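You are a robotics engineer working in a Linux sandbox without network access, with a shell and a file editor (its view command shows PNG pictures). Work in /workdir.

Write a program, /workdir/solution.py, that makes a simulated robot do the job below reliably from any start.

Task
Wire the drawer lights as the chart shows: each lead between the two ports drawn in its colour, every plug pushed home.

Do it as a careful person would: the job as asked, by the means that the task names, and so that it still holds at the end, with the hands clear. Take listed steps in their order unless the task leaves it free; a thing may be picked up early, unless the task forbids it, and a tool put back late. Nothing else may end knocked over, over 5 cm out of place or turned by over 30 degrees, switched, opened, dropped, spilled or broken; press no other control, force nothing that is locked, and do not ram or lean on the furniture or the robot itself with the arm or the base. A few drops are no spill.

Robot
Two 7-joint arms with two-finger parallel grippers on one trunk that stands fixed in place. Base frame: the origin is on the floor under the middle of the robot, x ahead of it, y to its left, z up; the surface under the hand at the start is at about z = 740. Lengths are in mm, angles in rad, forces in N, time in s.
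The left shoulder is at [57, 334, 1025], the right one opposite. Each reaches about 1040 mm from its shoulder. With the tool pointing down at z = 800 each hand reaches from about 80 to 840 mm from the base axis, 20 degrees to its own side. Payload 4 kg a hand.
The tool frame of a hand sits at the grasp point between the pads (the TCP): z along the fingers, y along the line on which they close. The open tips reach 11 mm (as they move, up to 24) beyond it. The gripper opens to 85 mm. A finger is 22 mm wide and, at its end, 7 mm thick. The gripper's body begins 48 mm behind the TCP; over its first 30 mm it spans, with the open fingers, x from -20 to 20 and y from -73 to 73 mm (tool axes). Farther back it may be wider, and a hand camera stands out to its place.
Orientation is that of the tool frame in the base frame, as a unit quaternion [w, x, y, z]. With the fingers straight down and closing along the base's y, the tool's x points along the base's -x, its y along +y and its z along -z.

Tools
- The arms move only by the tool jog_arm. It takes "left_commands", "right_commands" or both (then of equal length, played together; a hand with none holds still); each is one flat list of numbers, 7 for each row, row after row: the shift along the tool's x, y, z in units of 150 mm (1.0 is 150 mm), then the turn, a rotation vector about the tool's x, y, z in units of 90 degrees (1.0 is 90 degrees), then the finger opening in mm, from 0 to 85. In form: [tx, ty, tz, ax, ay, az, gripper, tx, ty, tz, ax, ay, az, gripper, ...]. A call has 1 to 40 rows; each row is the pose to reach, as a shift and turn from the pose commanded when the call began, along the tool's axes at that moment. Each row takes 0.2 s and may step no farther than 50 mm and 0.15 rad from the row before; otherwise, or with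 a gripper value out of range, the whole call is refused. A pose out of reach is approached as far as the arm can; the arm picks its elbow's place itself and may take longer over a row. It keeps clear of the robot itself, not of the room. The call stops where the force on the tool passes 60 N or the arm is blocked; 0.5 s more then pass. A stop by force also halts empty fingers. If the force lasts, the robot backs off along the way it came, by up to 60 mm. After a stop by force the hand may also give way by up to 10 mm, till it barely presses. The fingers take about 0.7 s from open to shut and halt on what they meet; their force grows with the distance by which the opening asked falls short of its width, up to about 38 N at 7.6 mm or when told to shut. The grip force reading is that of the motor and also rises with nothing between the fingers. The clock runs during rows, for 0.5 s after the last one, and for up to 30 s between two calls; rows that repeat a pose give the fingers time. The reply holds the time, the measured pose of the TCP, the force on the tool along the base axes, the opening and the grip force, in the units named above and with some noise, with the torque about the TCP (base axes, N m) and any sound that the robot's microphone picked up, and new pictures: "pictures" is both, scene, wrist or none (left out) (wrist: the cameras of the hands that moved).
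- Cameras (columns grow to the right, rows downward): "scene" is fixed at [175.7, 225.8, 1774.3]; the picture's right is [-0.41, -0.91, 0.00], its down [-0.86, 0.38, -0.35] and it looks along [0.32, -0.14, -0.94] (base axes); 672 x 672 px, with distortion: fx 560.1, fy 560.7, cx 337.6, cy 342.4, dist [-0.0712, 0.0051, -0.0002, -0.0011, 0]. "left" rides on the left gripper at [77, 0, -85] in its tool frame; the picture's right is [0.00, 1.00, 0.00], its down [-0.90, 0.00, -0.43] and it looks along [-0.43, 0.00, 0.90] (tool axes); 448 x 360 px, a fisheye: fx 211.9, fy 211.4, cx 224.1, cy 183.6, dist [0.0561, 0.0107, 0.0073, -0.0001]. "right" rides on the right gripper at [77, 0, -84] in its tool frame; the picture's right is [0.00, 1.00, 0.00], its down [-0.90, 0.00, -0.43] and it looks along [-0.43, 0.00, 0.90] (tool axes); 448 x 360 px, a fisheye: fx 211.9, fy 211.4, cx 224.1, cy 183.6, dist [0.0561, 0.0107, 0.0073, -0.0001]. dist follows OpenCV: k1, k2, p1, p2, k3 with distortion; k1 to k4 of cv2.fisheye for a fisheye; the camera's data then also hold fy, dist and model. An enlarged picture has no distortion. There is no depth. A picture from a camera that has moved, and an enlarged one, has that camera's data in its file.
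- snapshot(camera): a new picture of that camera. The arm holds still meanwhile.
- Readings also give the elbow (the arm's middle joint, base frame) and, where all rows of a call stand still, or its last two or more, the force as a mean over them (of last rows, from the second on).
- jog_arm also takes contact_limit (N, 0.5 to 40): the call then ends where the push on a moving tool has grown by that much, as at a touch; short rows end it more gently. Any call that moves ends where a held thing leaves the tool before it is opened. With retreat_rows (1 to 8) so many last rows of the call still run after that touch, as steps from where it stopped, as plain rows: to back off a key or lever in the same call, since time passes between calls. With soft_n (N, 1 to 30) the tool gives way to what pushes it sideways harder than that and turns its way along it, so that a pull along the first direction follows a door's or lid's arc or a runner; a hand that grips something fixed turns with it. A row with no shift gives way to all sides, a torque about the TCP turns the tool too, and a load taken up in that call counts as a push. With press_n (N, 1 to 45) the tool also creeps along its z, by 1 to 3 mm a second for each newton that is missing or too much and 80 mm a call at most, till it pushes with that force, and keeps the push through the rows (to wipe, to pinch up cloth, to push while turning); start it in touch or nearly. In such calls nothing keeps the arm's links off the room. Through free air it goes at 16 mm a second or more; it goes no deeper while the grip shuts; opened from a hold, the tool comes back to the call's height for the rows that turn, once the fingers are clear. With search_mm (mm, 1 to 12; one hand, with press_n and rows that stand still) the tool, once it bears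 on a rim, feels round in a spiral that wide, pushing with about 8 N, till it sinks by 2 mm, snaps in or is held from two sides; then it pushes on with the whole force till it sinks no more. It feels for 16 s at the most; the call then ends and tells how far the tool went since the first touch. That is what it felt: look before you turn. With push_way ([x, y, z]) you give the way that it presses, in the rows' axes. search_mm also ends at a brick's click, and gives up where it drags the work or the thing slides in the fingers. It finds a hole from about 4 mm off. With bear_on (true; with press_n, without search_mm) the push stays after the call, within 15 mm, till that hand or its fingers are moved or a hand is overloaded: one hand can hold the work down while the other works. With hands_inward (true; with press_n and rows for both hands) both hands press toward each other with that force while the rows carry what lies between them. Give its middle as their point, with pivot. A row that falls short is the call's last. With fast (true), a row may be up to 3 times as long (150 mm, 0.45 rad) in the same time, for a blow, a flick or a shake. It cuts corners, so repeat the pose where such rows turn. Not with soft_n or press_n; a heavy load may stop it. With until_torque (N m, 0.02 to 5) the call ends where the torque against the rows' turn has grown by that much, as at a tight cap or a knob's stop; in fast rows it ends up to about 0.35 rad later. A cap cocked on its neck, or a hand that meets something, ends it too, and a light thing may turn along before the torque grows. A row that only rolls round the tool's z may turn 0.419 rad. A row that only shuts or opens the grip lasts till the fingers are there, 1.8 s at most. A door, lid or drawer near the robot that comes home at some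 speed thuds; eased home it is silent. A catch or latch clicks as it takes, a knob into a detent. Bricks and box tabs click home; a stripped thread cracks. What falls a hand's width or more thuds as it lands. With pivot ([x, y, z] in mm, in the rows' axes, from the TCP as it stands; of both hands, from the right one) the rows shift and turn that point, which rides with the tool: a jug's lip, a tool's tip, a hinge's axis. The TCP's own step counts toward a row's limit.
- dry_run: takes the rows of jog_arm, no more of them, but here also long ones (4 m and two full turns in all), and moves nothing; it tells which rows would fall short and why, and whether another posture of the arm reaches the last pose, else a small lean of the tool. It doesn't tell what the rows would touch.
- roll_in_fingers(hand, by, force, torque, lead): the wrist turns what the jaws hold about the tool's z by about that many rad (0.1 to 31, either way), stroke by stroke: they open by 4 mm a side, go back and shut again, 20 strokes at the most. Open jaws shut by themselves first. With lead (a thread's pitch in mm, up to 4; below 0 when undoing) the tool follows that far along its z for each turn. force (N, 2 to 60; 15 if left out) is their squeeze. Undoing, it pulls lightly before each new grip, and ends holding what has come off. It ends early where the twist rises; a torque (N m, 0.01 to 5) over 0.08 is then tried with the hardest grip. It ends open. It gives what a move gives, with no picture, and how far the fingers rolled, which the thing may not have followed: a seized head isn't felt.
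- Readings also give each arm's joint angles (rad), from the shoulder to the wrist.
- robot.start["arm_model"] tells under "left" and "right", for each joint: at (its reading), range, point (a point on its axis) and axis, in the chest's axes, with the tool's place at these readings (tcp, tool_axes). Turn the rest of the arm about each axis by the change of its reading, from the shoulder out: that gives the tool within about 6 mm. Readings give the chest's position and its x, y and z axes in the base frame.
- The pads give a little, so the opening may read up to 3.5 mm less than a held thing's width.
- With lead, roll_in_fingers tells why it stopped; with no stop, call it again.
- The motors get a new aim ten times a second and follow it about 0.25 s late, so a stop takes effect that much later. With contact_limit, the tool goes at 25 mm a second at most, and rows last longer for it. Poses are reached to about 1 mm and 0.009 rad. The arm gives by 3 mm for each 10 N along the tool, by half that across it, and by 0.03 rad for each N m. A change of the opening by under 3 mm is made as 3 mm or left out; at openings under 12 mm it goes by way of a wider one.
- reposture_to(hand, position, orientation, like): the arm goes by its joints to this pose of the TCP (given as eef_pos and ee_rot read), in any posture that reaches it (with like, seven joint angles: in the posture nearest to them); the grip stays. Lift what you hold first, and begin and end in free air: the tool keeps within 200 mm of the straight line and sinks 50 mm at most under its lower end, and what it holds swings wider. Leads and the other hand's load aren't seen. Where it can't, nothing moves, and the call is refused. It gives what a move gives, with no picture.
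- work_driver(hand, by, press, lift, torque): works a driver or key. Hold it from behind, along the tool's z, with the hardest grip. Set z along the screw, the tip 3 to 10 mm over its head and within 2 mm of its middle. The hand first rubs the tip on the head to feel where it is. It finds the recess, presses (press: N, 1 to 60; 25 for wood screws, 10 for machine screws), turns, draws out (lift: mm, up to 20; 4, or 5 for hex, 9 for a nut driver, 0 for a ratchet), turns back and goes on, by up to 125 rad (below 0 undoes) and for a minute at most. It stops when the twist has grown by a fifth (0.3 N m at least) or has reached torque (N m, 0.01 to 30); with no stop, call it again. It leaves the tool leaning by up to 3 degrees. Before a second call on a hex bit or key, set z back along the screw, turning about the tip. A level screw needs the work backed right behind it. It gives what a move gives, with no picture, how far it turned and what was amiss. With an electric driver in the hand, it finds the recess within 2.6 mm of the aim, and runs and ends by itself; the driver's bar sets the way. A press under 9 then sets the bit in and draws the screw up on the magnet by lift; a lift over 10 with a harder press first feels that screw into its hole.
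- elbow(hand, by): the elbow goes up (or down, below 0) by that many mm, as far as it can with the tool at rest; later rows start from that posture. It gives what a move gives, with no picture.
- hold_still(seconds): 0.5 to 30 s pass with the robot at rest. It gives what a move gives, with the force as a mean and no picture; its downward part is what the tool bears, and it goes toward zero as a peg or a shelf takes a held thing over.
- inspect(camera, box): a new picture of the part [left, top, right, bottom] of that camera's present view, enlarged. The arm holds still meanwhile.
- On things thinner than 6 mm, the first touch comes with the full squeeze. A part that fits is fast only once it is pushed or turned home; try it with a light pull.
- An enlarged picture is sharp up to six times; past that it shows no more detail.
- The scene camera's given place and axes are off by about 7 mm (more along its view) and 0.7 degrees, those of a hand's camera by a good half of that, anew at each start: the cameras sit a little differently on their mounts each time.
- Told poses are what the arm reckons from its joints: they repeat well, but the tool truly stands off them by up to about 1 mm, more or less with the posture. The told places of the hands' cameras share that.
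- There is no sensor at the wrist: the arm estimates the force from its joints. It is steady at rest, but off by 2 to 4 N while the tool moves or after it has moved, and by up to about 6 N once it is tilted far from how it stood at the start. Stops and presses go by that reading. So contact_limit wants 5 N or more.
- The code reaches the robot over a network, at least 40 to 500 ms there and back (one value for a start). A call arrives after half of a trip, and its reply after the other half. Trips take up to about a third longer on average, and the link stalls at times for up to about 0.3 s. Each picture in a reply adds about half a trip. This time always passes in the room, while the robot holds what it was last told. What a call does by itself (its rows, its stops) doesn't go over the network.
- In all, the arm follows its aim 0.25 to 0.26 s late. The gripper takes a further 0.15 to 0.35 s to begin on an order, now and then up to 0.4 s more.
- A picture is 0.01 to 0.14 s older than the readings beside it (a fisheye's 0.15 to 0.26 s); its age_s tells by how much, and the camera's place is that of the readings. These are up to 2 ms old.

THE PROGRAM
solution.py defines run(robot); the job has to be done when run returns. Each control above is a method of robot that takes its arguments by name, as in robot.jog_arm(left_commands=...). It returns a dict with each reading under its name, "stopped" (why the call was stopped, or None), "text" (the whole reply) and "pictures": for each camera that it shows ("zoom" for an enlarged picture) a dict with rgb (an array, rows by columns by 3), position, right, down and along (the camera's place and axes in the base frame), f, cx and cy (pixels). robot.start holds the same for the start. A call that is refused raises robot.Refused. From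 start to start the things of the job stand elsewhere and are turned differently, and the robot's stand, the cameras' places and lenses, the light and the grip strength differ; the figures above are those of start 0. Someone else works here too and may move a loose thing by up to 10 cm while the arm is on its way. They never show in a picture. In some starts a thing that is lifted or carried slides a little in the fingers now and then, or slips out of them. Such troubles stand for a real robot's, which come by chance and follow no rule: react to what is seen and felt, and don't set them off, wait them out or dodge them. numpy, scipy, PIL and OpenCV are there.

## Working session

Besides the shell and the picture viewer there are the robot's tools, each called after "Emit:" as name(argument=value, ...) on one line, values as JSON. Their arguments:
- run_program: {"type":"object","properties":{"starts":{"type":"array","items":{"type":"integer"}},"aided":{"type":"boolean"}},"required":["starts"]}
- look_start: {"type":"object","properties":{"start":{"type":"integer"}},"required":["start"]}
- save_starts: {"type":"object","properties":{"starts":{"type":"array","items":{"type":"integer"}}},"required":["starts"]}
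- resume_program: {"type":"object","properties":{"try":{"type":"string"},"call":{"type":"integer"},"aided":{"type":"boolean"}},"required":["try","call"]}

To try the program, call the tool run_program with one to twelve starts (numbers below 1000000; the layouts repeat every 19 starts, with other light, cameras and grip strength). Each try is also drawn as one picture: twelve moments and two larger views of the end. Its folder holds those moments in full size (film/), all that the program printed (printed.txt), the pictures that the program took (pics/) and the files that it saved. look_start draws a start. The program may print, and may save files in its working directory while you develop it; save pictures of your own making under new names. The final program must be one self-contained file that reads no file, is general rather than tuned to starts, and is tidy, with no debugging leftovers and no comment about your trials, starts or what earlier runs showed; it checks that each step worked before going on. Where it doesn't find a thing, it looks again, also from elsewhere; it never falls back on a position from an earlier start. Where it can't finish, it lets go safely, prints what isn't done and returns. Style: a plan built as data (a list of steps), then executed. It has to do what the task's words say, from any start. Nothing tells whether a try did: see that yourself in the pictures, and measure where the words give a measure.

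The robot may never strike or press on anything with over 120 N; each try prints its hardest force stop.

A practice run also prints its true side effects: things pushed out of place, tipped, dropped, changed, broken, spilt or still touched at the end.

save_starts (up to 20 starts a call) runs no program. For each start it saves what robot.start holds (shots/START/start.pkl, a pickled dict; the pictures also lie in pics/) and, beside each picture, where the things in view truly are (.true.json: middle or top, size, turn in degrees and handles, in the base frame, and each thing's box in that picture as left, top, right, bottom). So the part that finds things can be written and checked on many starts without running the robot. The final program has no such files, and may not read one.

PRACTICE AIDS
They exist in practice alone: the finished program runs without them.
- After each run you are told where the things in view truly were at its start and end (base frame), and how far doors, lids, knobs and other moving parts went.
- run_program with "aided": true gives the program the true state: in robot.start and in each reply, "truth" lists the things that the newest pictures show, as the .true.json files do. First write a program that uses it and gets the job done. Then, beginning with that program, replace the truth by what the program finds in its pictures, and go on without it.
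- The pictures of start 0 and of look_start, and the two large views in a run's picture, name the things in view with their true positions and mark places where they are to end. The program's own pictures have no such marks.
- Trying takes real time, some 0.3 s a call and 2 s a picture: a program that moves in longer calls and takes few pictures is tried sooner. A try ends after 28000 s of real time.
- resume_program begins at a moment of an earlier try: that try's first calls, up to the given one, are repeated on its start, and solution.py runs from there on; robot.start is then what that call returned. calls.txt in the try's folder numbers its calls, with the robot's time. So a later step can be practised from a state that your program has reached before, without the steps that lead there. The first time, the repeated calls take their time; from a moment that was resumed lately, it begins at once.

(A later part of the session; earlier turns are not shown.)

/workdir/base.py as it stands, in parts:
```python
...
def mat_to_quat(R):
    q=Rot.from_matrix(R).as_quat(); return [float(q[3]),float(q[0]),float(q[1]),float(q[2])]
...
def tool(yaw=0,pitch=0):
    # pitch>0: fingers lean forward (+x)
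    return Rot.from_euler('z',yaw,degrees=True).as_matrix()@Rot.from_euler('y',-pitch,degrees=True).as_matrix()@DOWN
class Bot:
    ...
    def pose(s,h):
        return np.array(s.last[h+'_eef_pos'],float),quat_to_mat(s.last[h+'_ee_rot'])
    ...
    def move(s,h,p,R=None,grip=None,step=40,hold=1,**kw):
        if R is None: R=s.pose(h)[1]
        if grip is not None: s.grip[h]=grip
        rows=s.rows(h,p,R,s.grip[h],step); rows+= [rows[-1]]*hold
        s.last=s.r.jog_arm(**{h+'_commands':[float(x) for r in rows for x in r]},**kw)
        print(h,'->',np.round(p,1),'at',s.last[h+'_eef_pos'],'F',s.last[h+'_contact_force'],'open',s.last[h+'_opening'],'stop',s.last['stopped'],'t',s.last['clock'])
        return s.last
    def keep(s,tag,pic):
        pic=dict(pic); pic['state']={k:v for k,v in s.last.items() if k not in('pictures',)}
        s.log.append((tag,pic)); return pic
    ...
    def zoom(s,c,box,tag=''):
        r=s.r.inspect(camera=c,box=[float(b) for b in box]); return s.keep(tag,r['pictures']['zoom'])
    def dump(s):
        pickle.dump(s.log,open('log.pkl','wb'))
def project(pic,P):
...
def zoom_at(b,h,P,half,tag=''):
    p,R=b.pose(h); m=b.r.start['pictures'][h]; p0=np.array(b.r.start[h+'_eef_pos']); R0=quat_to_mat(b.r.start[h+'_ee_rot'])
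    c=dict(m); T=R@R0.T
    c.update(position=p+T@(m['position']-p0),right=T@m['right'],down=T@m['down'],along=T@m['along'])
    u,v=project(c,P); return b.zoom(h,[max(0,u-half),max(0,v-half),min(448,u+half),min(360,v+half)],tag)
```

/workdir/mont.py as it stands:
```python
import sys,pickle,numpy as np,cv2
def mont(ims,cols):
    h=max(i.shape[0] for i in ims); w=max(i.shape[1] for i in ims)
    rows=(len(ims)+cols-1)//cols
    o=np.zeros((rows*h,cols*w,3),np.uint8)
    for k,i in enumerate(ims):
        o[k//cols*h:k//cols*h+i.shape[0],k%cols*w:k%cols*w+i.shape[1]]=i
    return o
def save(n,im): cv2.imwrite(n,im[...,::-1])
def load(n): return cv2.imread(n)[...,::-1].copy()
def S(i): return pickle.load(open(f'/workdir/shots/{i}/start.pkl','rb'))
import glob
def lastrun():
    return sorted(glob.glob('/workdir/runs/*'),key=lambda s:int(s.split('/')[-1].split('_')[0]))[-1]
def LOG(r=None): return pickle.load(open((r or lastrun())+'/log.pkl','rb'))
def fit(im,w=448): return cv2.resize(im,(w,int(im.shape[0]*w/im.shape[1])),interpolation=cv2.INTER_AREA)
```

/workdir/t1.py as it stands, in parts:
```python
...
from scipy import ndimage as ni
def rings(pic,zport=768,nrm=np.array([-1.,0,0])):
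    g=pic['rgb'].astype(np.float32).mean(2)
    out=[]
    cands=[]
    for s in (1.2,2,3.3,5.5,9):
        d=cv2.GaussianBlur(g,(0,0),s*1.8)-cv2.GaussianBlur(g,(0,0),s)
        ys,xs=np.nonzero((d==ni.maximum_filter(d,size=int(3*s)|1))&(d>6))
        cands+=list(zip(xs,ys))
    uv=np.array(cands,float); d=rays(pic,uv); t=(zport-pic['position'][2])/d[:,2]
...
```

```bash
cd /workdir; cat >> base.py <<'E'
from scipy import ndimage as ni
from scipy.optimize import least_squares
E
sed -n '/^def rings/,/^    return fin/p' t1.py | sed 's/zport=768/zport=778/' >> base.py
cat >> base.py <<'E'
def fixed(pic,m):
    A=np.array([pic['right'],pic['down'],pic['along']]).T; B=A@Rot.from_rotvec(np.array(m[3:6])/100).as_matrix()
    q=dict(pic); q.update(position=pic['position']+A@m[:3],right=B[:,0],down=B[:,1],along=B[:,2]); return q
def bundle(pics,z=778):
    pts=[];obs=[]
    for p in pics:
        for sc,uv,P,r in rings(p,z):
            k=[i for i,Q in enumerate(pts) if np.linalg.norm(Q-P)<20]
            if not k: pts.append(P); k=[len(pts)-1]
            obs.append((p,k[0],uv))
    def res(x):
        X=x[6:].reshape(-1,3)
        return np.concatenate([(project(fixed(p,x[:6]),X[k])-uv)/p['f']*np.linalg.norm(pts[k]-p['position']) for p,k,uv in obs]+[x[:3]/4*.2,x[3:6]/.7*.2,(X[:,2]-z)*.01])
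    s=least_squares(res,np.r_[np.zeros(6),np.ravel(pts)],loss='soft_l1',f_scale=.3)
    r=s.fun[:2*len(obs)]
    print('mount',s.x[:6].round(2),'rms',r.std().round(3),len(obs)); X=s.x[6:].reshape(-1,3); X=X[np.argsort(-X[:,1])]; print(X.round(1))
    return s.x[:6],X
def look_pose(C,yaw,pitch,dist):
    R=tool(yaw,pitch); cam=np.array(C)-dist*R@np.array([-.43,0,.9027]); return cam-R@np.array([77,0,-85]),R
E
cat > e4.py <<'E'
def run(robot):
    b=Bot(robot); h='right'; C=np.array([657,-69,778.]); pics=[]
    for yaw,pitch,dist in((0,35,260),(35,35,200),(35,10,200),(0,5,190),(-35,10,200),(-35,35,200),(0,45,160)):
        p,R=look_pose(C,yaw,pitch,dist); b.move(h,p,R); pics.append(b.zoom(h,[144,104,304,264],'cal'))
    m,X=bundle(pics)
    T=X[np.argmin(abs(X[:,1]+25))]; ax=X[0]-X[-1]; yaw=np.degrees(np.arctan2(-ax[0],ax[1])); print('yaw',yaw)
    zoom_at(b,h,C,37,'port')
    P=np.array([548,-178,746.5]); R=tool(10,0)
    b.move(h,P+[0,0,80],R,grip=32)
    b.move(h,P+[0,0,19],R,grip=32)
    b.move(h,P+[0,0,19],R,grip=0,hold=4)
    z0=b.pose(h)[0][2]-746.5
    b.move(h,P+[0,0,70],R)
    R=tool(yaw,0); u=-R[:,0]
    b.move(h,T+[0,0,z0+20]-u*40,R,step=20)
    b.move(h,T+[0,0,z0]-u*32,R,step=20)
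    b.move(h,T+[0,0,z0]-u*32,R,step=20)
    zoom_at(b,h,T-u*22,45,'pre')
    for d in(26,23,20,17,15,13,11,9,7):
        b.move(h,T+[0,0,z0]-u*d,R,hold=2)
        print('   ',[l for l in b.last['text'].split('\n') if 'sound' in l or 'hear' in l or 'right_mean' in l or 'right_wrist' in l])
        zoom_at(b,h,T-u*17,45,'in')
    print(b.last['text'])
    b.move(h,b.pose(h)[0],R,grip=30,hold=4)
    zoom_at(b,h,T-u*17,45,'rel')
    b.move(h,b.pose(h)[0]+[20,0,50],R)
    zoom_at(b,h,T-u*17,37,'rel')
    b.dump()
E
cat base.py e4.py > solution.py
```

```text
(no output)
```

Emit:
run_program(starts=[0], aided=true)

```text
start 0: the program ran to its end; ended at 47 s after 45 calls; force stops 0; side effects: none; picture: runs/005_start0/film.png
truly, at the start (base frame, mm): orange lead middle [429.0, 290.0, 743.0]; orange plug middle [539.0, 273.0, 746.0], turned -116.0 degrees; orange plug middle [518.0, 232.0, 746.0], turned -116.0 degrees; red lead middle [479.0, 410.0, 743.0]; red plug middle [566.0, 477.0, 746.0], turned -64.0 degrees; red plug middle [585.0, 435.0, 746.0], turned -65.0 degrees; yellow lead middle [413.0, 14.0, 743.0]; yellow plug middle [507.0, 68.0, 746.0], turned -72.0 degrees; yellow plug middle [521.0, 25.0, 746.0], turned -72.0 degrees; blue lead middle [365.0, 363.0, 744.0]; blue plug middle [474.0, 354.0, 747.0], turned -106.0 degrees; blue plug middle [459.0, 309.0, 746.0], turned -110.0 degrees; green lead middle [447.0, -219.0, 743.0]; green plug middle [548.0, -178.0, 746.0], turned -80.0 degrees; green plug middle [557.0, -223.0, 746.0], turned -80.0 degrees; purple lead middle [434.0, 154.0, 743.0]
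truly, at the end (base frame, mm): orange lead middle [429.0, 290.0, 743.0]; orange plug middle [539.0, 273.0, 746.0], turned -116.0 degrees; orange plug middle [518.0, 232.0, 746.0], turned -116.0 degrees; red lead middle [479.0, 410.0, 743.0]; red plug middle [566.0, 477.0, 746.0], turned -64.0 degrees; red plug middle [585.0, 435.0, 746.0], turned -65.0 degrees; yellow lead middle [413.0, 14.0, 743.0]; yellow plug middle [507.0, 68.0, 746.0], turned -72.0 degrees; yellow plug middle [521.0, 25.0, 746.0], turned -72.0 degrees; blue lead middle [365.0, 363.0, 744.0]; blue plug middle [474.0, 354.0, 747.0], turned -106.0 degrees; blue plug middle [459.0, 309.0, 746.0], turned -110.0 degrees; green lead middle [520.0, -81.0, 752.0]; green plug middle [642.0, -20.0, 774.0], turned -89.0 degrees; green plug middle [568.0, -215.0, 747.0], turned -145.0 degrees; purple lead middle [434.0, 154.0, 743.0]
.4, 793.0] F [-3.8, -0.6, -0.2] open 12.9 stop None t 33.4
    ['right_mean force: [-3.71, -0.5, 0.07]', 'right_wrist_torque: [-0.11, -0.18, 0.11]']
right -> [639.  -20.6 793.8] at [636.5, -19.4, 792.9] F [-8.6, 0.0, 1.1] open 12.9 stop None t 34.9
    ['right_mean force: [-8.56, -0.14, 1.24]', 'right_wrist_torque: [-0.08, -0.14, 0.06]']
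right -> [641.  -20.6 793.8] at [638.9, -19.4, 792.9] F [-12.3, 0.8, 1.1] open 12.9 stop None t 36.4
    ['right_mean force: [-12.35, 0.82, 1.16]', 'right_wrist_torque: [-0.01, -0.11, 0.13]']
right -> [643.  -20.7 793.8] at [641.7, -19.4, 793.2] F [-12.6, 1.0, 0.5] open 12.9 stop None t 37.9
    ['right_mean force: [-12.53, 1.0, 0.42]', 'right_wrist_torque: [-0.04, 0.04, 0.12]', 'heard: snap']
right -> [645.  -20.7 793.8] at [641.7, -19.4, 793.2] F [-18.0, 1.2, 0.7] open 12.9 stop None t 39.4
    ['right_mean force: [-18.03, 1.15, 0.72]', 'right_wrist_torque: [-0.02, 0.19, 0.15]']
right -> [647.  -20.7 793.8] at [641.8, -19.4, 793.3] F [-28.2, 0.4, 1.8] open 12.9 stop None t 40.9
    ['right_mean force: [-28.15, 0.32, 2.11]', 'right_wrist_torque: [-0.06, 0.32, 0.16]']
right -> [649.  -20.8 793.8] at [642.0, -19.4, 793.4] F [-30.1, 2.1, 2.2] open 12.9 stop None t 42.4
    ['right_mean force: [-30.6, 2.33, 2.39]', 'right_wrist_torque: [-0.05, 0.3, 0.23]']
clock: 42.4
left_eef_pos: [526.6, 312.5, 1053.9]
left_ee_rot: [0.001, 0.001, 1.0, 0.001]
left_contact_force: [-1.1, -0.1, -0.9]
left_mean force: [-1.1, -0.15, -0.93]
left_wrist_torque: [-0.11, -0.17, -0.06]
left_opening: 85.0
left_grasp_force: 0.0
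left_joint angles: [-0.625, 0.71, -1.337, 1.326, 0.689, 1.607, 2.532]
left_elbow: [273.0, 496.0, 1348.0]
right_eef_pos: [642.0, -19.4, 793.4]
right_ee_rot: [-0.01, 0.009, 1.0, -0.001]
right_contact_force: [-30.1, 2.1, 2.2]
right_mean force: [-30.6, 2.33, 2.39]
right_wrist_torque: [-0.05, 0.3, 0.23]
right_opening: 12.9
right_grasp_force: 37.4
right_joint angles: [0.724, 1.15, 0.696, 0.874, 2.484, -1.311, -0.202]
right_elbow: [354.0, -80.1, 1193.1]
right joints allow a turn about the tool's z of: [2.967, -3.491]
chest position: [-0.7, -0.0, 1024.9]
chest axes: [[1.0, 0.0, 0.0007], [0.0, 1.0, 0.0], [-0.0007, 0.0, 1.0]]
right -> [642.  -19.4 793.4] at [644.3, -27.1, 792.5] F [-28.6, -4.7, 0.4] open 29.7 stop None t 44.3
right -> [664.3 -27.1 842.5] at [644.5, -27.2, 797.2] F [-3.1, 0.5, 2.6] open 30.1 stop stopped in row 3 (right hand): the arm was blocked (hand on something outside); the commanded pose is now the measured one t 46.3
```

```bash
cd /workdir; head -c 3300 runs/005_start0/printed.txt; python3 -c "
from mont import *
L=LOG()
for t,p in L[:10]: print(t,p['state']['right_joint angles'],p['state']['right_elbow'])
save('v/a.png',mont([fit(p['rgb']) for t,p in [L[i] for i in (1,4,7,8,11,14,15,18)]],4))
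"
```

```text
right -> [542.6 -69.  880.7] at [542.2, -68.7, 880.6] F [0.9, 0.0, 0.2] open 85.0 stop None t 2.3
right -> [ 606.1 -104.7  851.1] at [607.2, -104.8, 850.7] F [-0.3, 0.0, 0.7] open 85.0 stop None t 4.6
right -> [636.1 -83.6 870.5] at [635.9, -84.0, 870.9] F [0.4, 0.3, 0.8] open 85.0 stop None t 7.0
right -> [644.8 -69.  863.8] at [644.1, -68.8, 863.8] F [0.3, 0.3, 1.1] open 85.0 stop None t 9.3
right -> [636.1 -54.4 870.5] at [636.6, -54.8, 870.8] F [0.4, -0.1, 1.6] open 85.0 stop None t 11.6
right -> [606.1 -33.3 851.1] at [606.3, -33.0, 851.2] F [0.8, -0.3, 0.7] open 85.0 stop None t 13.5
right -> [620.8 -69.  825.8] at [620.6, -68.6, 825.8] F [1.8, 1.2, -0.7] open 85.0 stop None t 16.0
mount [ 4.1  -6.04  9.83 -0.77  1.11  1.55] rms 2.087 31
[[ 653.    56.   778. ]
 [ 656.7   20.7  775.4]
 [ 720.8   -1.7  778. ]
 [ 656.   -20.9  774.9]
 [ 655.6  -62.3  774.3]
 [ 655.6 -104.   773.7]
 [ 676.5 -107.8  778. ]
 [ 648.8 -164.2  778. ]]
yaw -1.11555836981962
right -> [ 548.  -178.   826.5] at [548.1, -178.5, 826.2] F [0.7, 1.0, 0.6] open 31.5 stop None t 19.8
right -> [ 548.  -178.   765.5] at [547.3, -178.1, 765.3] F [0.5, -0.8, 0.5] open 31.5 stop None t 21.0
right -> [ 548.  -178.   765.5] at [548.2, -177.2, 765.4] F [0.7, -0.5, 0.6] open 12.9 stop None t 22.7
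right -> [ 548.  -178.   816.5] at [548.3, -177.7, 816.6] F [-0.2, 0.6, -0.4] open 12.9 stop None t 23.9
right -> [616.  -20.1 813.8] at [616.0, -20.3, 814.5] F [1.7, 0.2, -0.3] open 12.9 stop None t 26.6
right -> [624.  -20.3 793.8] at [624.1, -20.6, 793.0] F [0.2, -0.2, 0.6] open 12.9 stop None t 27.8
right -> [624.  -20.3 793.8] at [623.6, -19.3, 794.5] F [0.0, -0.3, 0.7] open 12.9 stop None t 28.9
right -> [630.  -20.4 793.8] at [629.7, -20.8, 793.5] F [-1.1, -0.6, 0.5] open 12.9 stop None t 30.4
    ['right_mean force: [-0.89, -0.44, 0.68]', 'right_wrist_torque: [-0.09, -0.29, 0.01]']
right -> [633.  -20.5 793.8] at [633.4, -20.8, 793.7] F [-1.0, 0.0, 0.6] open 12.9 stop None t 31.9
    ['right_mean force: [-1.25, 0.05, 0.96]', 'right_wrist_torque: [-0.1, -0.22, 0.1]']
right -> [636.  -20.5 793.8] at [634.0, -20.4, 793.0] F [-3.8, -0.6, -0.2] open 12.9 stop None t 33.4
    ['right_mean force: [-3.71, -0.5, 0.07]', 'right_wrist_torque: [-0.11, -0.18, 0.11]']
right -> [639.  -20.6 793.8] at [636.5, -19.4, 792.9] F [-8.6, 0.0, 1.1] open 12.9 stop None t 34.9
    ['right_mean force: [-8.56, -0.14, 1.24]', 'right_wrist_torque: [-0.08, -0.14, 0.06]']
right -> [641.  -20.6 793.8] at [638.9, -19.4, 792.9] F [-12.3, 0.8, 1.1] open 12.9 stop None t 36.4
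    ['right_mean force: [-12.35, 0.82, 1.16]', 'right_wrist_torque: [-0.01, -0.11, 0.13]']
right -> [643.  -20.7 793.8] at [641.7, -19.4, 793.2] F [-12.6, 1.0, 0.5] open 12.9 stop None t 37.9
    ['right_mean force: [-12.53, 1.0, 0.42]', 'right_wrist_torque: [-0.04, 0.04, 0.12]', 'heard: snap']
right -> [645.  -20.7 793.8] at [641.7, -19.4, 793.2] F [-18.0, 1.2, 0.7] open 12.9 stop None t 39.4
    ['right_mean force: [-18.03, 1.15, 0.72]', 'right_wrist_torque: [-0.02, 0.19, 0.15]']
right -> [647.  -20.7 793.8] at [641.8, -19.4, 793.3] F [-28.2, 0.4, 1.8] open 12.9 stop None t 40.9
    ['right_mean force: [-28.15, 0.32, 2.11]', 'right_wrist_torque: [-0.06, 0.32, 0.16]']
right -> [649.  -20.8 793.8] at [642.0, -19.4, 793.4] F [-30.1, 2.1, 2.2]cal [0.803, 0.534, 0.136, 1.97, 1.107, 0.347, 1.431] [213.1, -179.0, 1386.8]
cal [0.614, 0.656, 0.461, 1.944, 1.482, -0.438, 1.819] [275.0, -186.0, 1356.1]
cal [0.812, 0.908, 0.88, 1.3, 2.323, -1.115, 0.747] [296.0, -93.2, 1280.1]
cal [0.845, 1.04, 1.012, 1.103, 2.3, -1.304, 0.03] [309.0, -62.1, 1233.0]
cal [0.967, 1.091, 1.169, 1.108, 2.274, -1.325, -0.614] [281.0, -26.0, 1214.0]
cal [1.368, 1.244, 1.367, 1.405, 2.353, -0.967, -0.796] [151.1, 60.0, 1153.9]
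cal [0.967, 0.81, 0.463, 1.929, 2.292, 0.232, 0.152] [239.1, -80.9, 1312.9]
port [0.967, 0.81, 0.463, 1.929, 2.292, 0.232, 0.152] [239.1, -80.9, 1312.9]
pre [0.778, 1.094, 0.696, 1.014, 2.492, -1.223, -0.18] [333.0, -71.1, 1214.0]
in [0.764, 1.107, 0.695, 0.988, 2.491, -1.234, -0.182] [338.1, -73.1, 1208.9]
```

View /workdir/v/a.png

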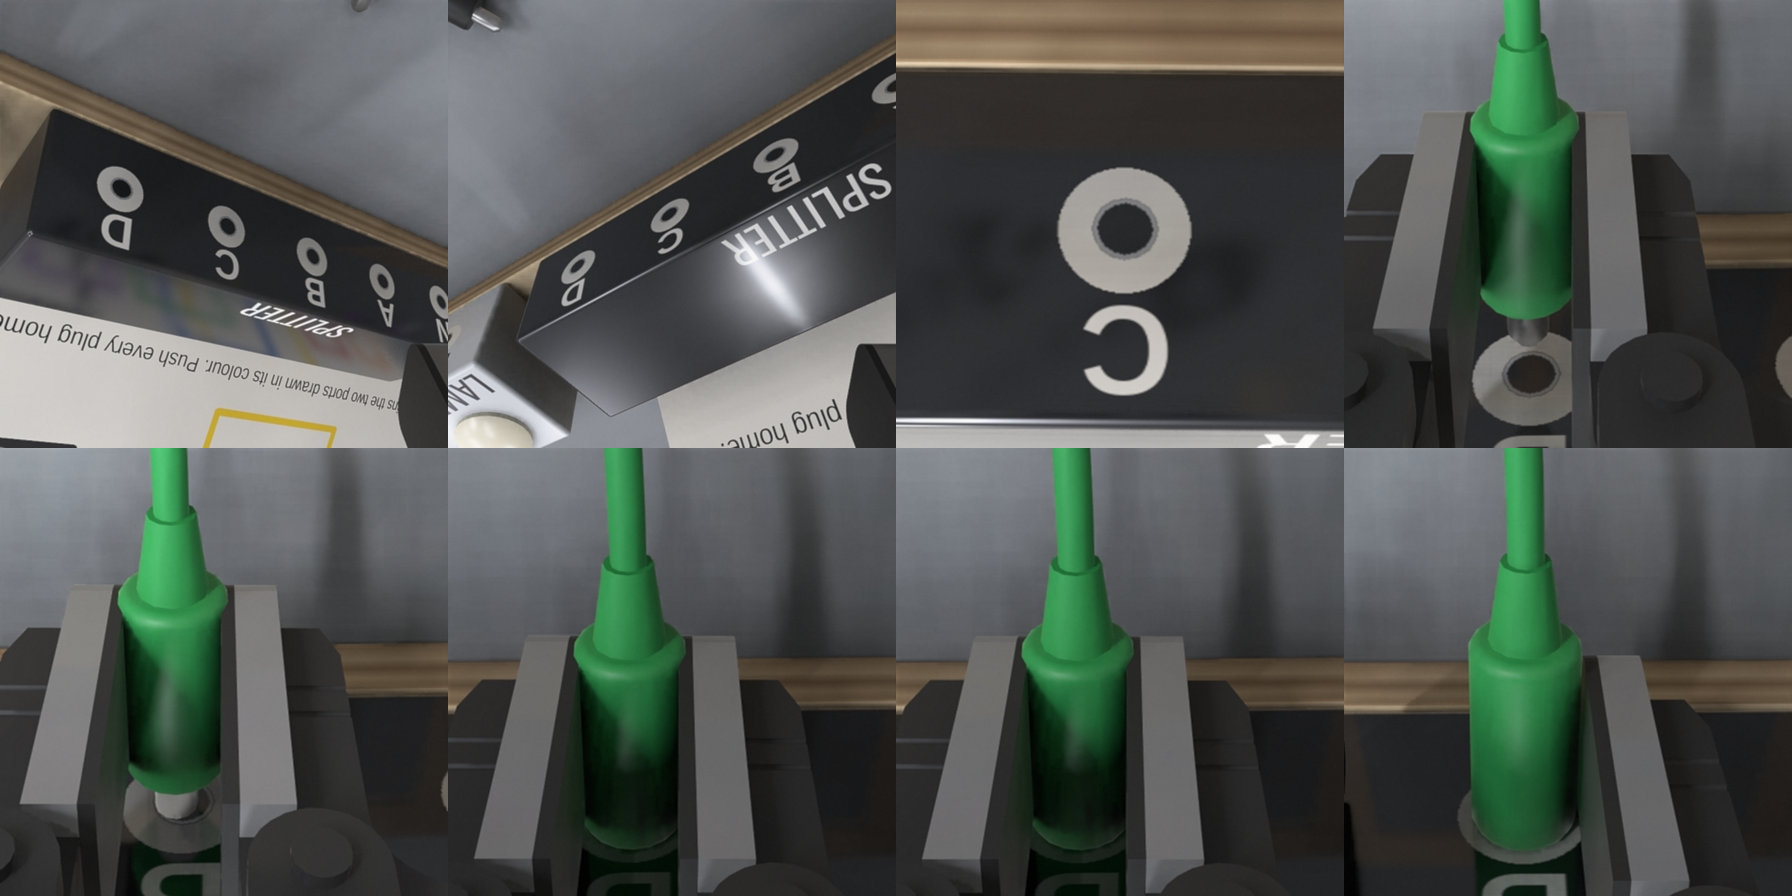

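```bash
cd /workdir
python3 - <<'E'
from mont import *
from base import *
ims=[]
for i in (0,1,4,6,7,10,11,12,15):
    p=S(i)['pictures']['scene']
    Y,X=np.meshgrid(np.arange(900,-700,-2.5),np.arange(1150,100,-2.5))
    q=project(p,np.stack([X,Y,np.full_like(X,740)],-1)).astype(np.float32)
    im=cv2.remap(p['rgb'],q[...,0],q[...,1],cv2.INTER_LINEAR)
    for y in range(-600,900,200): cv2.line(im,(int((900-y)/2.5),0),(int((900-y)/2.5),420),(0,255,255) if y==0 else (0,90,90),1)
    for x in range(200,1150,200): cv2.line(im,(0,int((1150-x)/2.5)),(640,int((1150-x)/2.5)),(0,255,255) if x==600 else (0,90,90),1)
    cv2.putText(im,str(i),(5,20),0,.7,(255,255,0),2)
    ims.append(im)
save('v/a.png',mont(ims,3))
E
```

```text
(no output)
```

View /workdir/v/a.png

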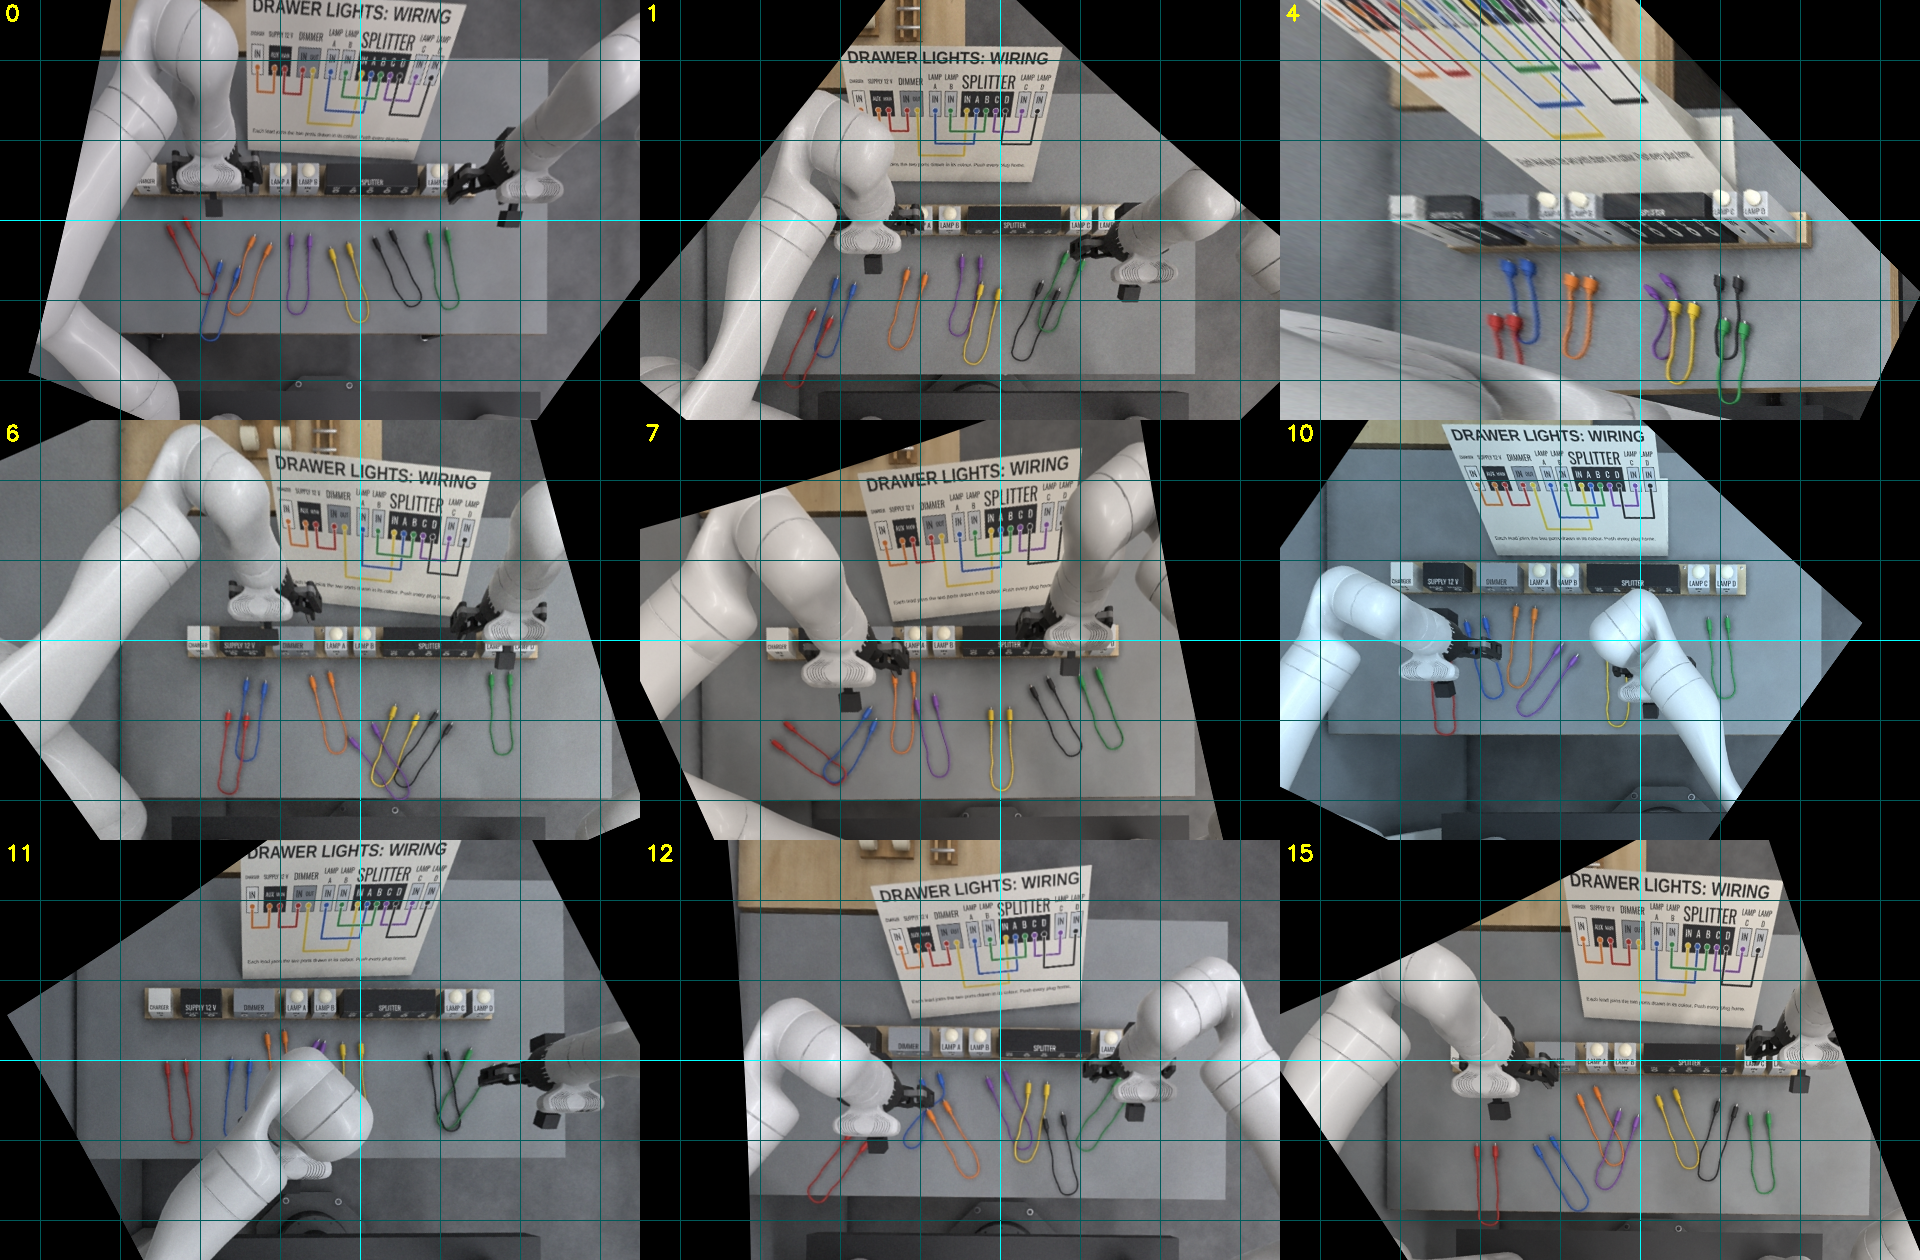

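```bash
cd /workdir; df -h . | tail -1; cat > e5.py <<'E'
def run(robot):
    b=Bot(robot)
    def dry(h,p,R):
        rows=b.rows(h,p,R,85,n=8)
        r=robot.dry_run(**{h+'_commands':[float(x) for r in rows for x in r]}); print('DRY',{k:v for k,v in r.items() if k not in('pictures','truth','text')} if dry.first else '',r['text']); dry.first=False
    dry.first=True
    def J(h): print('     ',b.last[h+'_joint angles'],b.last[h+'_elbow'],[v for k,v in b.last.items() if 'allow' in k])
    for h,s in(('left',1),('right',-1)):
        b.move(h,[450,s*250,900],tool(0,0)); J(h)
        dry(h,[450,s*250,900],tool(-s*90,0)); dry(h,[450,s*250,900],tool(s*170,0)); dry(h,[800,-s*250,900],tool(0,0))
        q=list(b.last[h+'_joint angles']); q[4]-=np.pi; q[5]*=-1; q[6]-=np.pi
        try:
            b.last=robot.reposture_to(hand=h,position=[450,s*250,900],orientation=mat_to_quat(tool(0,0)),like=q); print('REPOSTURED',b.last['clock'],b.last['stopped']); J(h)
        except robot.Refused as e: print('refused',e)
        for p,yaw,pit in(([450,250,830],0,10),([450,250,830],120,10),([450,250,830],0,10),([450,250,830],-120,10),([450,250,830],0,10),([600,-60,830],0,12),([600,450,830],0,12),([350,400,830],30,0),([400,0,830],-30,10),([450,300,900],0,0)):
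            b.move(h,np.array(p)*[1,s,1],tool(yaw*s,pit)); J(h)
        b.move(h,[420,s*380,1000],tool(0,0)); J(h)
E
cat base.py e5.py > solution.py
```

```text
/dev/vda        252G  1.5G   80G   2% /
```

Emit:
run_program(starts=[0], aided=true)

```text
start 0: the program ran to its end; ended at 97 s after 32 calls; force stops 0; side effects: none; picture: runs/006_start0/film.png
truly, at the start (base frame, mm): orange lead middle [429.0, 290.0, 743.0]; orange plug middle [539.0, 273.0, 746.0], turned -116.0 degrees; orange plug middle [518.0, 232.0, 746.0], turned -116.0 degrees; red lead middle [479.0, 410.0, 743.0]; red plug middle [566.0, 477.0, 746.0], turned -64.0 degrees; red plug middle [585.0, 435.0, 746.0], turned -65.0 degrees; yellow lead middle [413.0, 14.0, 743.0]; yellow plug middle [507.0, 68.0, 746.0], turned -72.0 degrees; yellow plug middle [521.0, 25.0, 746.0], turned -72.0 degrees; blue lead middle [365.0, 363.0, 744.0]; blue plug middle [474.0, 354.0, 747.0], turned -106.0 degrees; blue plug middle [459.0, 309.0, 746.0], turned -110.0 degrees; green lead middle [447.0, -219.0, 743.0]; green plug middle [548.0, -178.0, 746.0], turned -80.0 degrees; green plug middle [557.0, -223.0, 746.0], turned -80.0 degrees; purple lead middle [434.0, 154.0, 743.0]
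truly, at the end (base frame, mm): orange lead middle [429.0, 290.0, 743.0]; orange plug middle [539.0, 273.0, 746.0], turned -116.0 degrees; orange plug middle [518.0, 232.0, 746.0], turned -116.0 degrees; red lead middle [479.0, 410.0, 743.0]; red plug middle [566.0, 477.0, 746.0], turned -64.0 degrees; red plug middle [585.0, 435.0, 746.0], turned -65.0 degrees; yellow lead middle [413.0, 14.0, 743.0]; yellow plug middle [507.0, 68.0, 746.0], turned -72.0 degrees; yellow plug middle [521.0, 25.0, 746.0], turned -72.0 degrees; blue lead middle [365.0, 363.0, 744.0]; blue plug middle [474.0, 354.0, 747.0], turned -106.0 degrees; blue plug middle [459.0, 309.0, 746.0], turned -110.0 degrees; green lead middle [447.0, -219.0, 743.0]; green plug middle [548.0, -178.0, 746.0], turned -80.0 degrees; green plug middle [557.0, -223.0, 746.0], turned -80.0 degrees; purple lead middle [434.0, 154.0, 743.0]
ery row is in reach
DRY  right hand would fall short: row 5, 6, 7, 8 (row 5: joint 4 at its end (1 is at the shoulder); short by 11.0 mm and 0.0 rad; no clear posture reaches the last pose from here)
REPOSTURED 61.2 None
      [-0.321, 0.499, -0.735, 1.873, -2.731, -0.927, -0.604] [245.0, -398.9, 1395.9] []
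right -> [ 450 -250  830] at [449.8, -249.8, 830.8] F [-0.4, -0.5, 0.6] open 85.0 stop None t 62.5
      [-0.223, 0.539, -0.623, 2.129, -2.356, -0.522, -0.99] [266.0, -383.0, 1388.1] [[2.618, -4.538]]
right -> [ 450 -250  830] at [450.8, -249.7, 829.1] F [0.2, -0.8, 1.0] open 85.0 stop None t 67.0
      [0.229, 0.593, -0.094, 1.852, -2.913, -0.841, -2.571] [289.9, -282.0, 1374.0] [[0.524, -6.283]]
right -> [ 450 -250  830] at [449.8, -250.6, 830.4] F [-0.2, 0.8, 0.3] open 85.0 stop None t 71.4
      [-0.229, 0.539, -0.623, 2.131, -2.363, -0.518, -0.976] [266.1, -385.1, 1387.9] [[2.618, -4.538]]
right -> [ 450 -250  830] at [450.3, -250.2, 830.5] F [1.0, 0.7, 0.0] open 85.0 stop None t 75.9
      [-0.656, 1.026, -1.307, 1.892, -2.208, -1.096, 1.096] [337.1, -555.9, 1247.9] [[4.887, -2.269]]
right -> [ 450 -250  830] at [449.2, -249.5, 829.4] F [0.3, 1.5, -0.2] open 85.0 stop None t 80.4
      [-0.215, 0.539, -0.613, 2.133, -2.358, -0.515, -0.991] [267.1, -382.1, 1388.0] [[2.618, -4.538]]
right -> [600  60 830] at [599.2, 60.6, 831.3] F [0.1, -0.8, 1.6] open 85.0 stop None t 83.1
      [0.433, 1.0, -0.581, 1.117, -2.417, -1.054, -1.089] [382.1, -188.0, 1254.9] [[2.269, -4.363]]
right -> [ 600 -450  830] at [601.3, -450.5, 831.6] F [1.4, 0.3, 0.8] open 85.0 stop None t 86.7
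      [-0.682, 0.819, -0.735, 1.637, -2.402, -0.745, -0.347] [292.1, -527.0, 1315.0] [[3.142, -3.665]]
right -> [ 350 -400  830] at [349.6, -399.5, 830.0] F [0.9, 0.2, 0.5] open 85.0 stop None t 88.9
      [-0.752, 0.457, -0.665, 2.276, -2.604, -0.555, -0.855] [188.1, -459.9, 1403.9] [[2.618, -4.712]]
right -> [400   0 830] at [398.7, 0.2, 829.0] F [0.6, -0.6, -0.7] open 85.0 stop None t 92.2
      [0.309, 0.707, -0.744, 1.883, -2.288, -0.712, -1.021] [319.8, -254.9, 1347.0] [[2.618, -4.363]]
right -> [ 450 -300  900] at [450.9, -300.2, 900.1] F [0.0, 1.2, -0.9] open 85.0 stop None t 94.8
      [-0.529, 0.531, -0.86, 1.888, -2.651, -0.949, -0.559] [236.1, -442.1, 1389.9] [[2.793, -4.363]]
right -> [ 420 -380 1000] at [419.4, -379.7, 1000.1] F [1.1, 1.0, 0.8] open 85.0 stop None t 96.5
      [-0.913, 0.326, -1.004, 1.789, -2.847, -1.189, -0.178] [133.1, -438.1, 1424.9] [[2.967, -4.189]]
```

```bash
cd /workdir; head -32 runs/006_start0/printed.txt | cut -c1-330; head -6 runs/006_start0/calls.txt
```

```text
left -> [450 250 900] at [449.2, 249.6, 899.7] F [0.3, -2.6, -0.3] open 85.0 stop None t 1.8
      [-0.564, 0.742, -1.239, 1.866, 0.787, 1.133, 2.171] [291.0, 488.0, 1339.1] [[1.222, -6.283]]
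DRY {'stopped': None, 'left hand would fall short': 'row 8 (row 8: joint 6, 7 at its end (1 is at the shoulder); short by 1.0 mm and 0.157 rad; another posture of the arm reaches the last pose)'} left hand would fall short: row 8 (row 8: joint 6, 7 at its end (1 is at the shoulder); short by 1.0 mm and 0.157 rad; another posture
DRY  every row is in reach
DRY  left hand would fall short: row 5, 6, 7, 8 (row 5: joint 4 at its end (1 is at the shoulder); short by 12.0 mm and 0.0 rad; no clear posture reaches the last pose from here)
REPOSTURED 12.3 None
      [-0.555, 0.714, -1.201, 1.869, -2.389, -1.103, -0.932] [285.1, 481.1, 1346.9] []
left -> [450 250 830] at [450.4, 250.3, 830.7] F [0.4, -0.7, -0.8] open 85.0 stop None t 13.6
      [-0.459, 0.705, -1.014, 2.119, -2.051, -0.75, -1.271] [297.0, 457.1, 1349.0] [[4.538, -2.618]]
left -> [450 250 830] at [450.5, 249.8, 829.9] F [1.4, -0.1, -0.7] open 85.0 stop None t 18.1
      [-0.073, 0.663, -0.546, 1.841, -2.595, -0.934, -2.868] [314.8, 355.1, 1358.0] [[6.283, -0.524]]
left -> [450 250 830] at [449.9, 250.0, 830.0] F [1.2, 0.6, -0.7] open 85.0 stop None t 22.5
      [-0.463, 0.705, -1.014, 2.124, -2.046, -0.744, -1.272] [297.1, 456.9, 1348.9] [[4.538, -2.618]]
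left -> [450 250 830] at [449.8, 250.2, 830.0] F [0.5, -1.3, -1.4] open 85.0 stop None t 27.0
      [-0.679, 1.185, -1.487, 1.888, -2.065, -1.276, 0.97] [354.9, 582.2, 1188.9] [[2.269, -4.887]]
left -> [450 250 830] at [450.1, 249.7, 830.2] F [2.0, -1.1, 0.8] open 85.0 stop None t 31.4
      [-0.461, 0.702, -1.011, 2.126, -2.046, -0.737, -1.272] [295.9, 457.1, 1350.1] [[4.538, -2.618]]
left -> [600 -60 830] at [590.4, -42.0, 829.2] F [0.4, 0.3, 0.0] open 85.0 stop None t 34.1
      [0.288, 1.072, -0.906, 1.196, -2.108, -1.168, -1.251] [413.9, 232.9, 1230.9] [[4.363, 0.0]]
left -> [600 450 830] at [601.7, 450.6, 828.8] F [-0.5, -0.5, -0.9] open 85.0 stop None t 37.5
      [-0.815, 0.962, -1.031, 1.628, -2.115, -0.915, -0.536] [289.0, 585.0, 1269.9] [[3.665, -3.142]]
left -> [350 400 830] at [349.7, 400.5, 829.5] F [0.2, 0.1, 1.2] open 85.0 stop None t 39.8
      [-0.983, 0.611, -1.028, 2.269, -2.299, -0.716, -1.178] [184.0, 531.9, 1373.0] [[4.887, -2.618]]
left -> [400   0 830] at [399.3, -1.1, 828.5] F [0.8, -0.6, -1.0] open 85.0 stop None t 43.0
      [0.164, 0.852, -1.038, 1.874, -2.047, -0.908, -1.211] [370.2, 287.1, 1306.1] [[4.363, -2.618]]
left -> [450 300 900] at [450.1, 300.7, 900.8] F [1.0, -0.7, -1.5] open 85.0 stop None t 45.5
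      [-0.702, 0.712, -1.222, 1.887, -2.386, -1.103, -0.817] [260.0, 512.2, 1346.9] [[4.363, -2.793]]
left -> [ 420  380 1000] at [420.2, 379.1, 999.9] F [0.5, 0.7, -0.9] open 85.0 stop None t 47.1
      [-1.08, 0.583, -1.461, 1.784, -2.543, -1.337, -0.522] [156.9, 535.0, 1380.0] [[4.189, -2.967]]
right -> [ 450 -250  900] at [449.9, -251.0, 899.4] F [1.0, 0.9, -0.1] open 85.0 stop None t 49.0
      [-0.307, 0.492, -0.71, 1.874, 0.398, 0.92, 2.548] [243.8, -395.9, 1396.9] [[6.283, -1.222]]
DRY  right hand would fall short: row 8 (row 8: joint 6, 7 at its end (1 is at the shoulder); short by 2.0 mm and 0.157 rad; another posture of the arm reaches the last pose)
1 1.8 s jog_arm
2 1.9 s dry_run
3 2.1 s dry_run
4 2.3 s dry_run
5 12.3 s reposture_to
6 13.6 s jog_arm
```

```bash
cd /workdir; python3 - <<'E'
from mont import *
for i in range(19):
    s=S(i); print(i,s['left_elbow'],s['left_joint angles'],s['right_elbow'],s['right_joint angles'])
E
```

```text
0 [273.1, 496.1, 1348.1] [-0.625, 0.71, -1.337, 1.326, 0.691, 1.607, 2.531] [276.0, -348.1, 1386.1] [-0.051, 0.55, -0.723, 1.292, 0.358, 1.429, 2.492]
1 [207.0, 414.9, 1410.0] [-0.48, 0.426, -0.993, 1.426, 0.356, 1.478, 2.635] [205.1, -335.0, 1420.0] [0.01, 0.36, -0.658, 1.499, 0.222, 1.358, 2.459]
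2 [188.8, 398.9, 1419.8] [-0.44, 0.365, -0.813, 1.532, 0.267, 1.361, 2.745] [198.1, -320.0, 1422.0] [0.12, 0.342, -0.553, 1.323, 0.18, 1.522, 2.485]
3 [163.9, 404.9, 1426.1] [-0.553, 0.323, -1.194, 1.557, 0.302, 1.468, 2.489] [180.9, -357.0, 1427.0] [-0.161, 0.309, -0.787, 1.489, 0.22, 1.435, 2.508]
4 [232.9, 256.9, 1401.1] [0.431, 0.466, -0.283, 1.382, 0.131, 1.311, 2.424] [201.9, -515.9, 1375.1] [-0.867, 0.602, -1.55, 1.557, 0.604, 1.569, 2.463]
5 [189.1, 320.1, 1425.0] [0.129, 0.318, -0.506, 1.3, 0.15, 1.562, 2.525] [166.9, -365.9, 1429.9] [-0.255, 0.281, -0.862, 1.442, 0.211, 1.513, 2.539]
6 [289.8, 319.9, 1376.9] [0.073, 0.586, -0.635, 1.225, 0.337, 1.433, 2.471] [237.9, -435.1, 1391.0] [-0.489, 0.527, -1.131, 1.45, 0.476, 1.459, 2.501]
7 [202.2, 486.1, 1389.0] [2.257, -0.539, 1.353, 1.611, 0.527, 1.648, 2.246] [212.9, -276.0, 1413.0] [0.374, 0.401, -0.311, 1.3, 0.119, 1.461, 2.468]
8 [146.8, 328.9, 1436.8] [0.084, 0.213, -0.386, 1.443, 0.077, 1.501, 2.669] [206.8, -423.2, 1407.8] [-0.517, 0.438, -1.0, 1.527, 0.372, 1.379, 2.63]
9 [206.0, 344.1, 1418.9] [-0.045, 0.365, -0.744, 1.447, 0.244, 1.424, 2.442] [253.1, -434.9, 1383.9] [-0.457, 0.562, -1.136, 1.461, 0.51, 1.44, 2.454]
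10 [211.0, 395.2, 1412.1] [-0.36, 0.412, -0.82, 1.473, 0.304, 1.388, 2.667] [205.1, -308.9, 1419.0] [0.187, 0.361, -0.48, 1.389, 0.166, 1.429, 2.477]
11 [196.0, 446.9, 1406.2] [-0.646, 0.456, -1.491, 1.489, 0.454, 1.609, 2.327] [266.1, -411.0, 1383.0] [-0.337, 0.565, -1.018, 1.438, 0.48, 1.401, 2.454]
12 [184.1, 340.1, 1427.2] [-0.031, 0.307, -0.632, 1.518, 0.183, 1.375, 2.529] [233.0, -420.0, 1398.0] [-0.438, 0.494, -1.028, 1.452, 0.422, 1.429, 2.545]
13 [210.0, 299.0, 1417.0] [0.243, 0.377, -0.429, 1.396, 0.155, 1.401, 2.471] [238.0, -437.0, 1390.8] [-0.497, 0.529, -1.087, 1.548, 0.478, 1.353, 2.506]
14 [230.2, 374.1, 1406.9] [-0.216, 0.44, -0.7, 1.459, 0.284, 1.346, 2.641] [212.9, -325.0, 1416.8] [0.077, 0.382, -0.641, 1.401, 0.227, 1.431, 2.429]
15 [156.9, 347.1, 1433.9] [-0.103, 0.246, -0.62, 1.562, 0.143, 1.381, 2.613] [229.9, -479.0, 1380.1] [-0.674, 0.579, -1.374, 1.491, 0.569, 1.529, 2.452]
16 [129.1, 351.0, 1439.0] [-0.199, 0.18, -0.632, 1.562, 0.108, 1.433, 2.702] [195.2, -322.0, 1423.1] [0.108, 0.337, -0.546, 1.379, 0.173, 1.473, 2.494]
17 [191.7, 318.9, 1423.8] [0.131, 0.326, -0.518, 1.312, 0.161, 1.543, 2.51] [258.0, -397.0, 1390.0] [-0.286, 0.531, -0.956, 1.358, 0.429, 1.468, 2.494]
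18 [250.0, 506.0, 1356.8] [2.351, -0.677, 1.513, 1.517, 0.679, 1.648, 2.349] [209.9, -269.1, 1413.0] [0.422, 0.4, -0.25, 1.237, 0.094, 1.515, 2.482]
```

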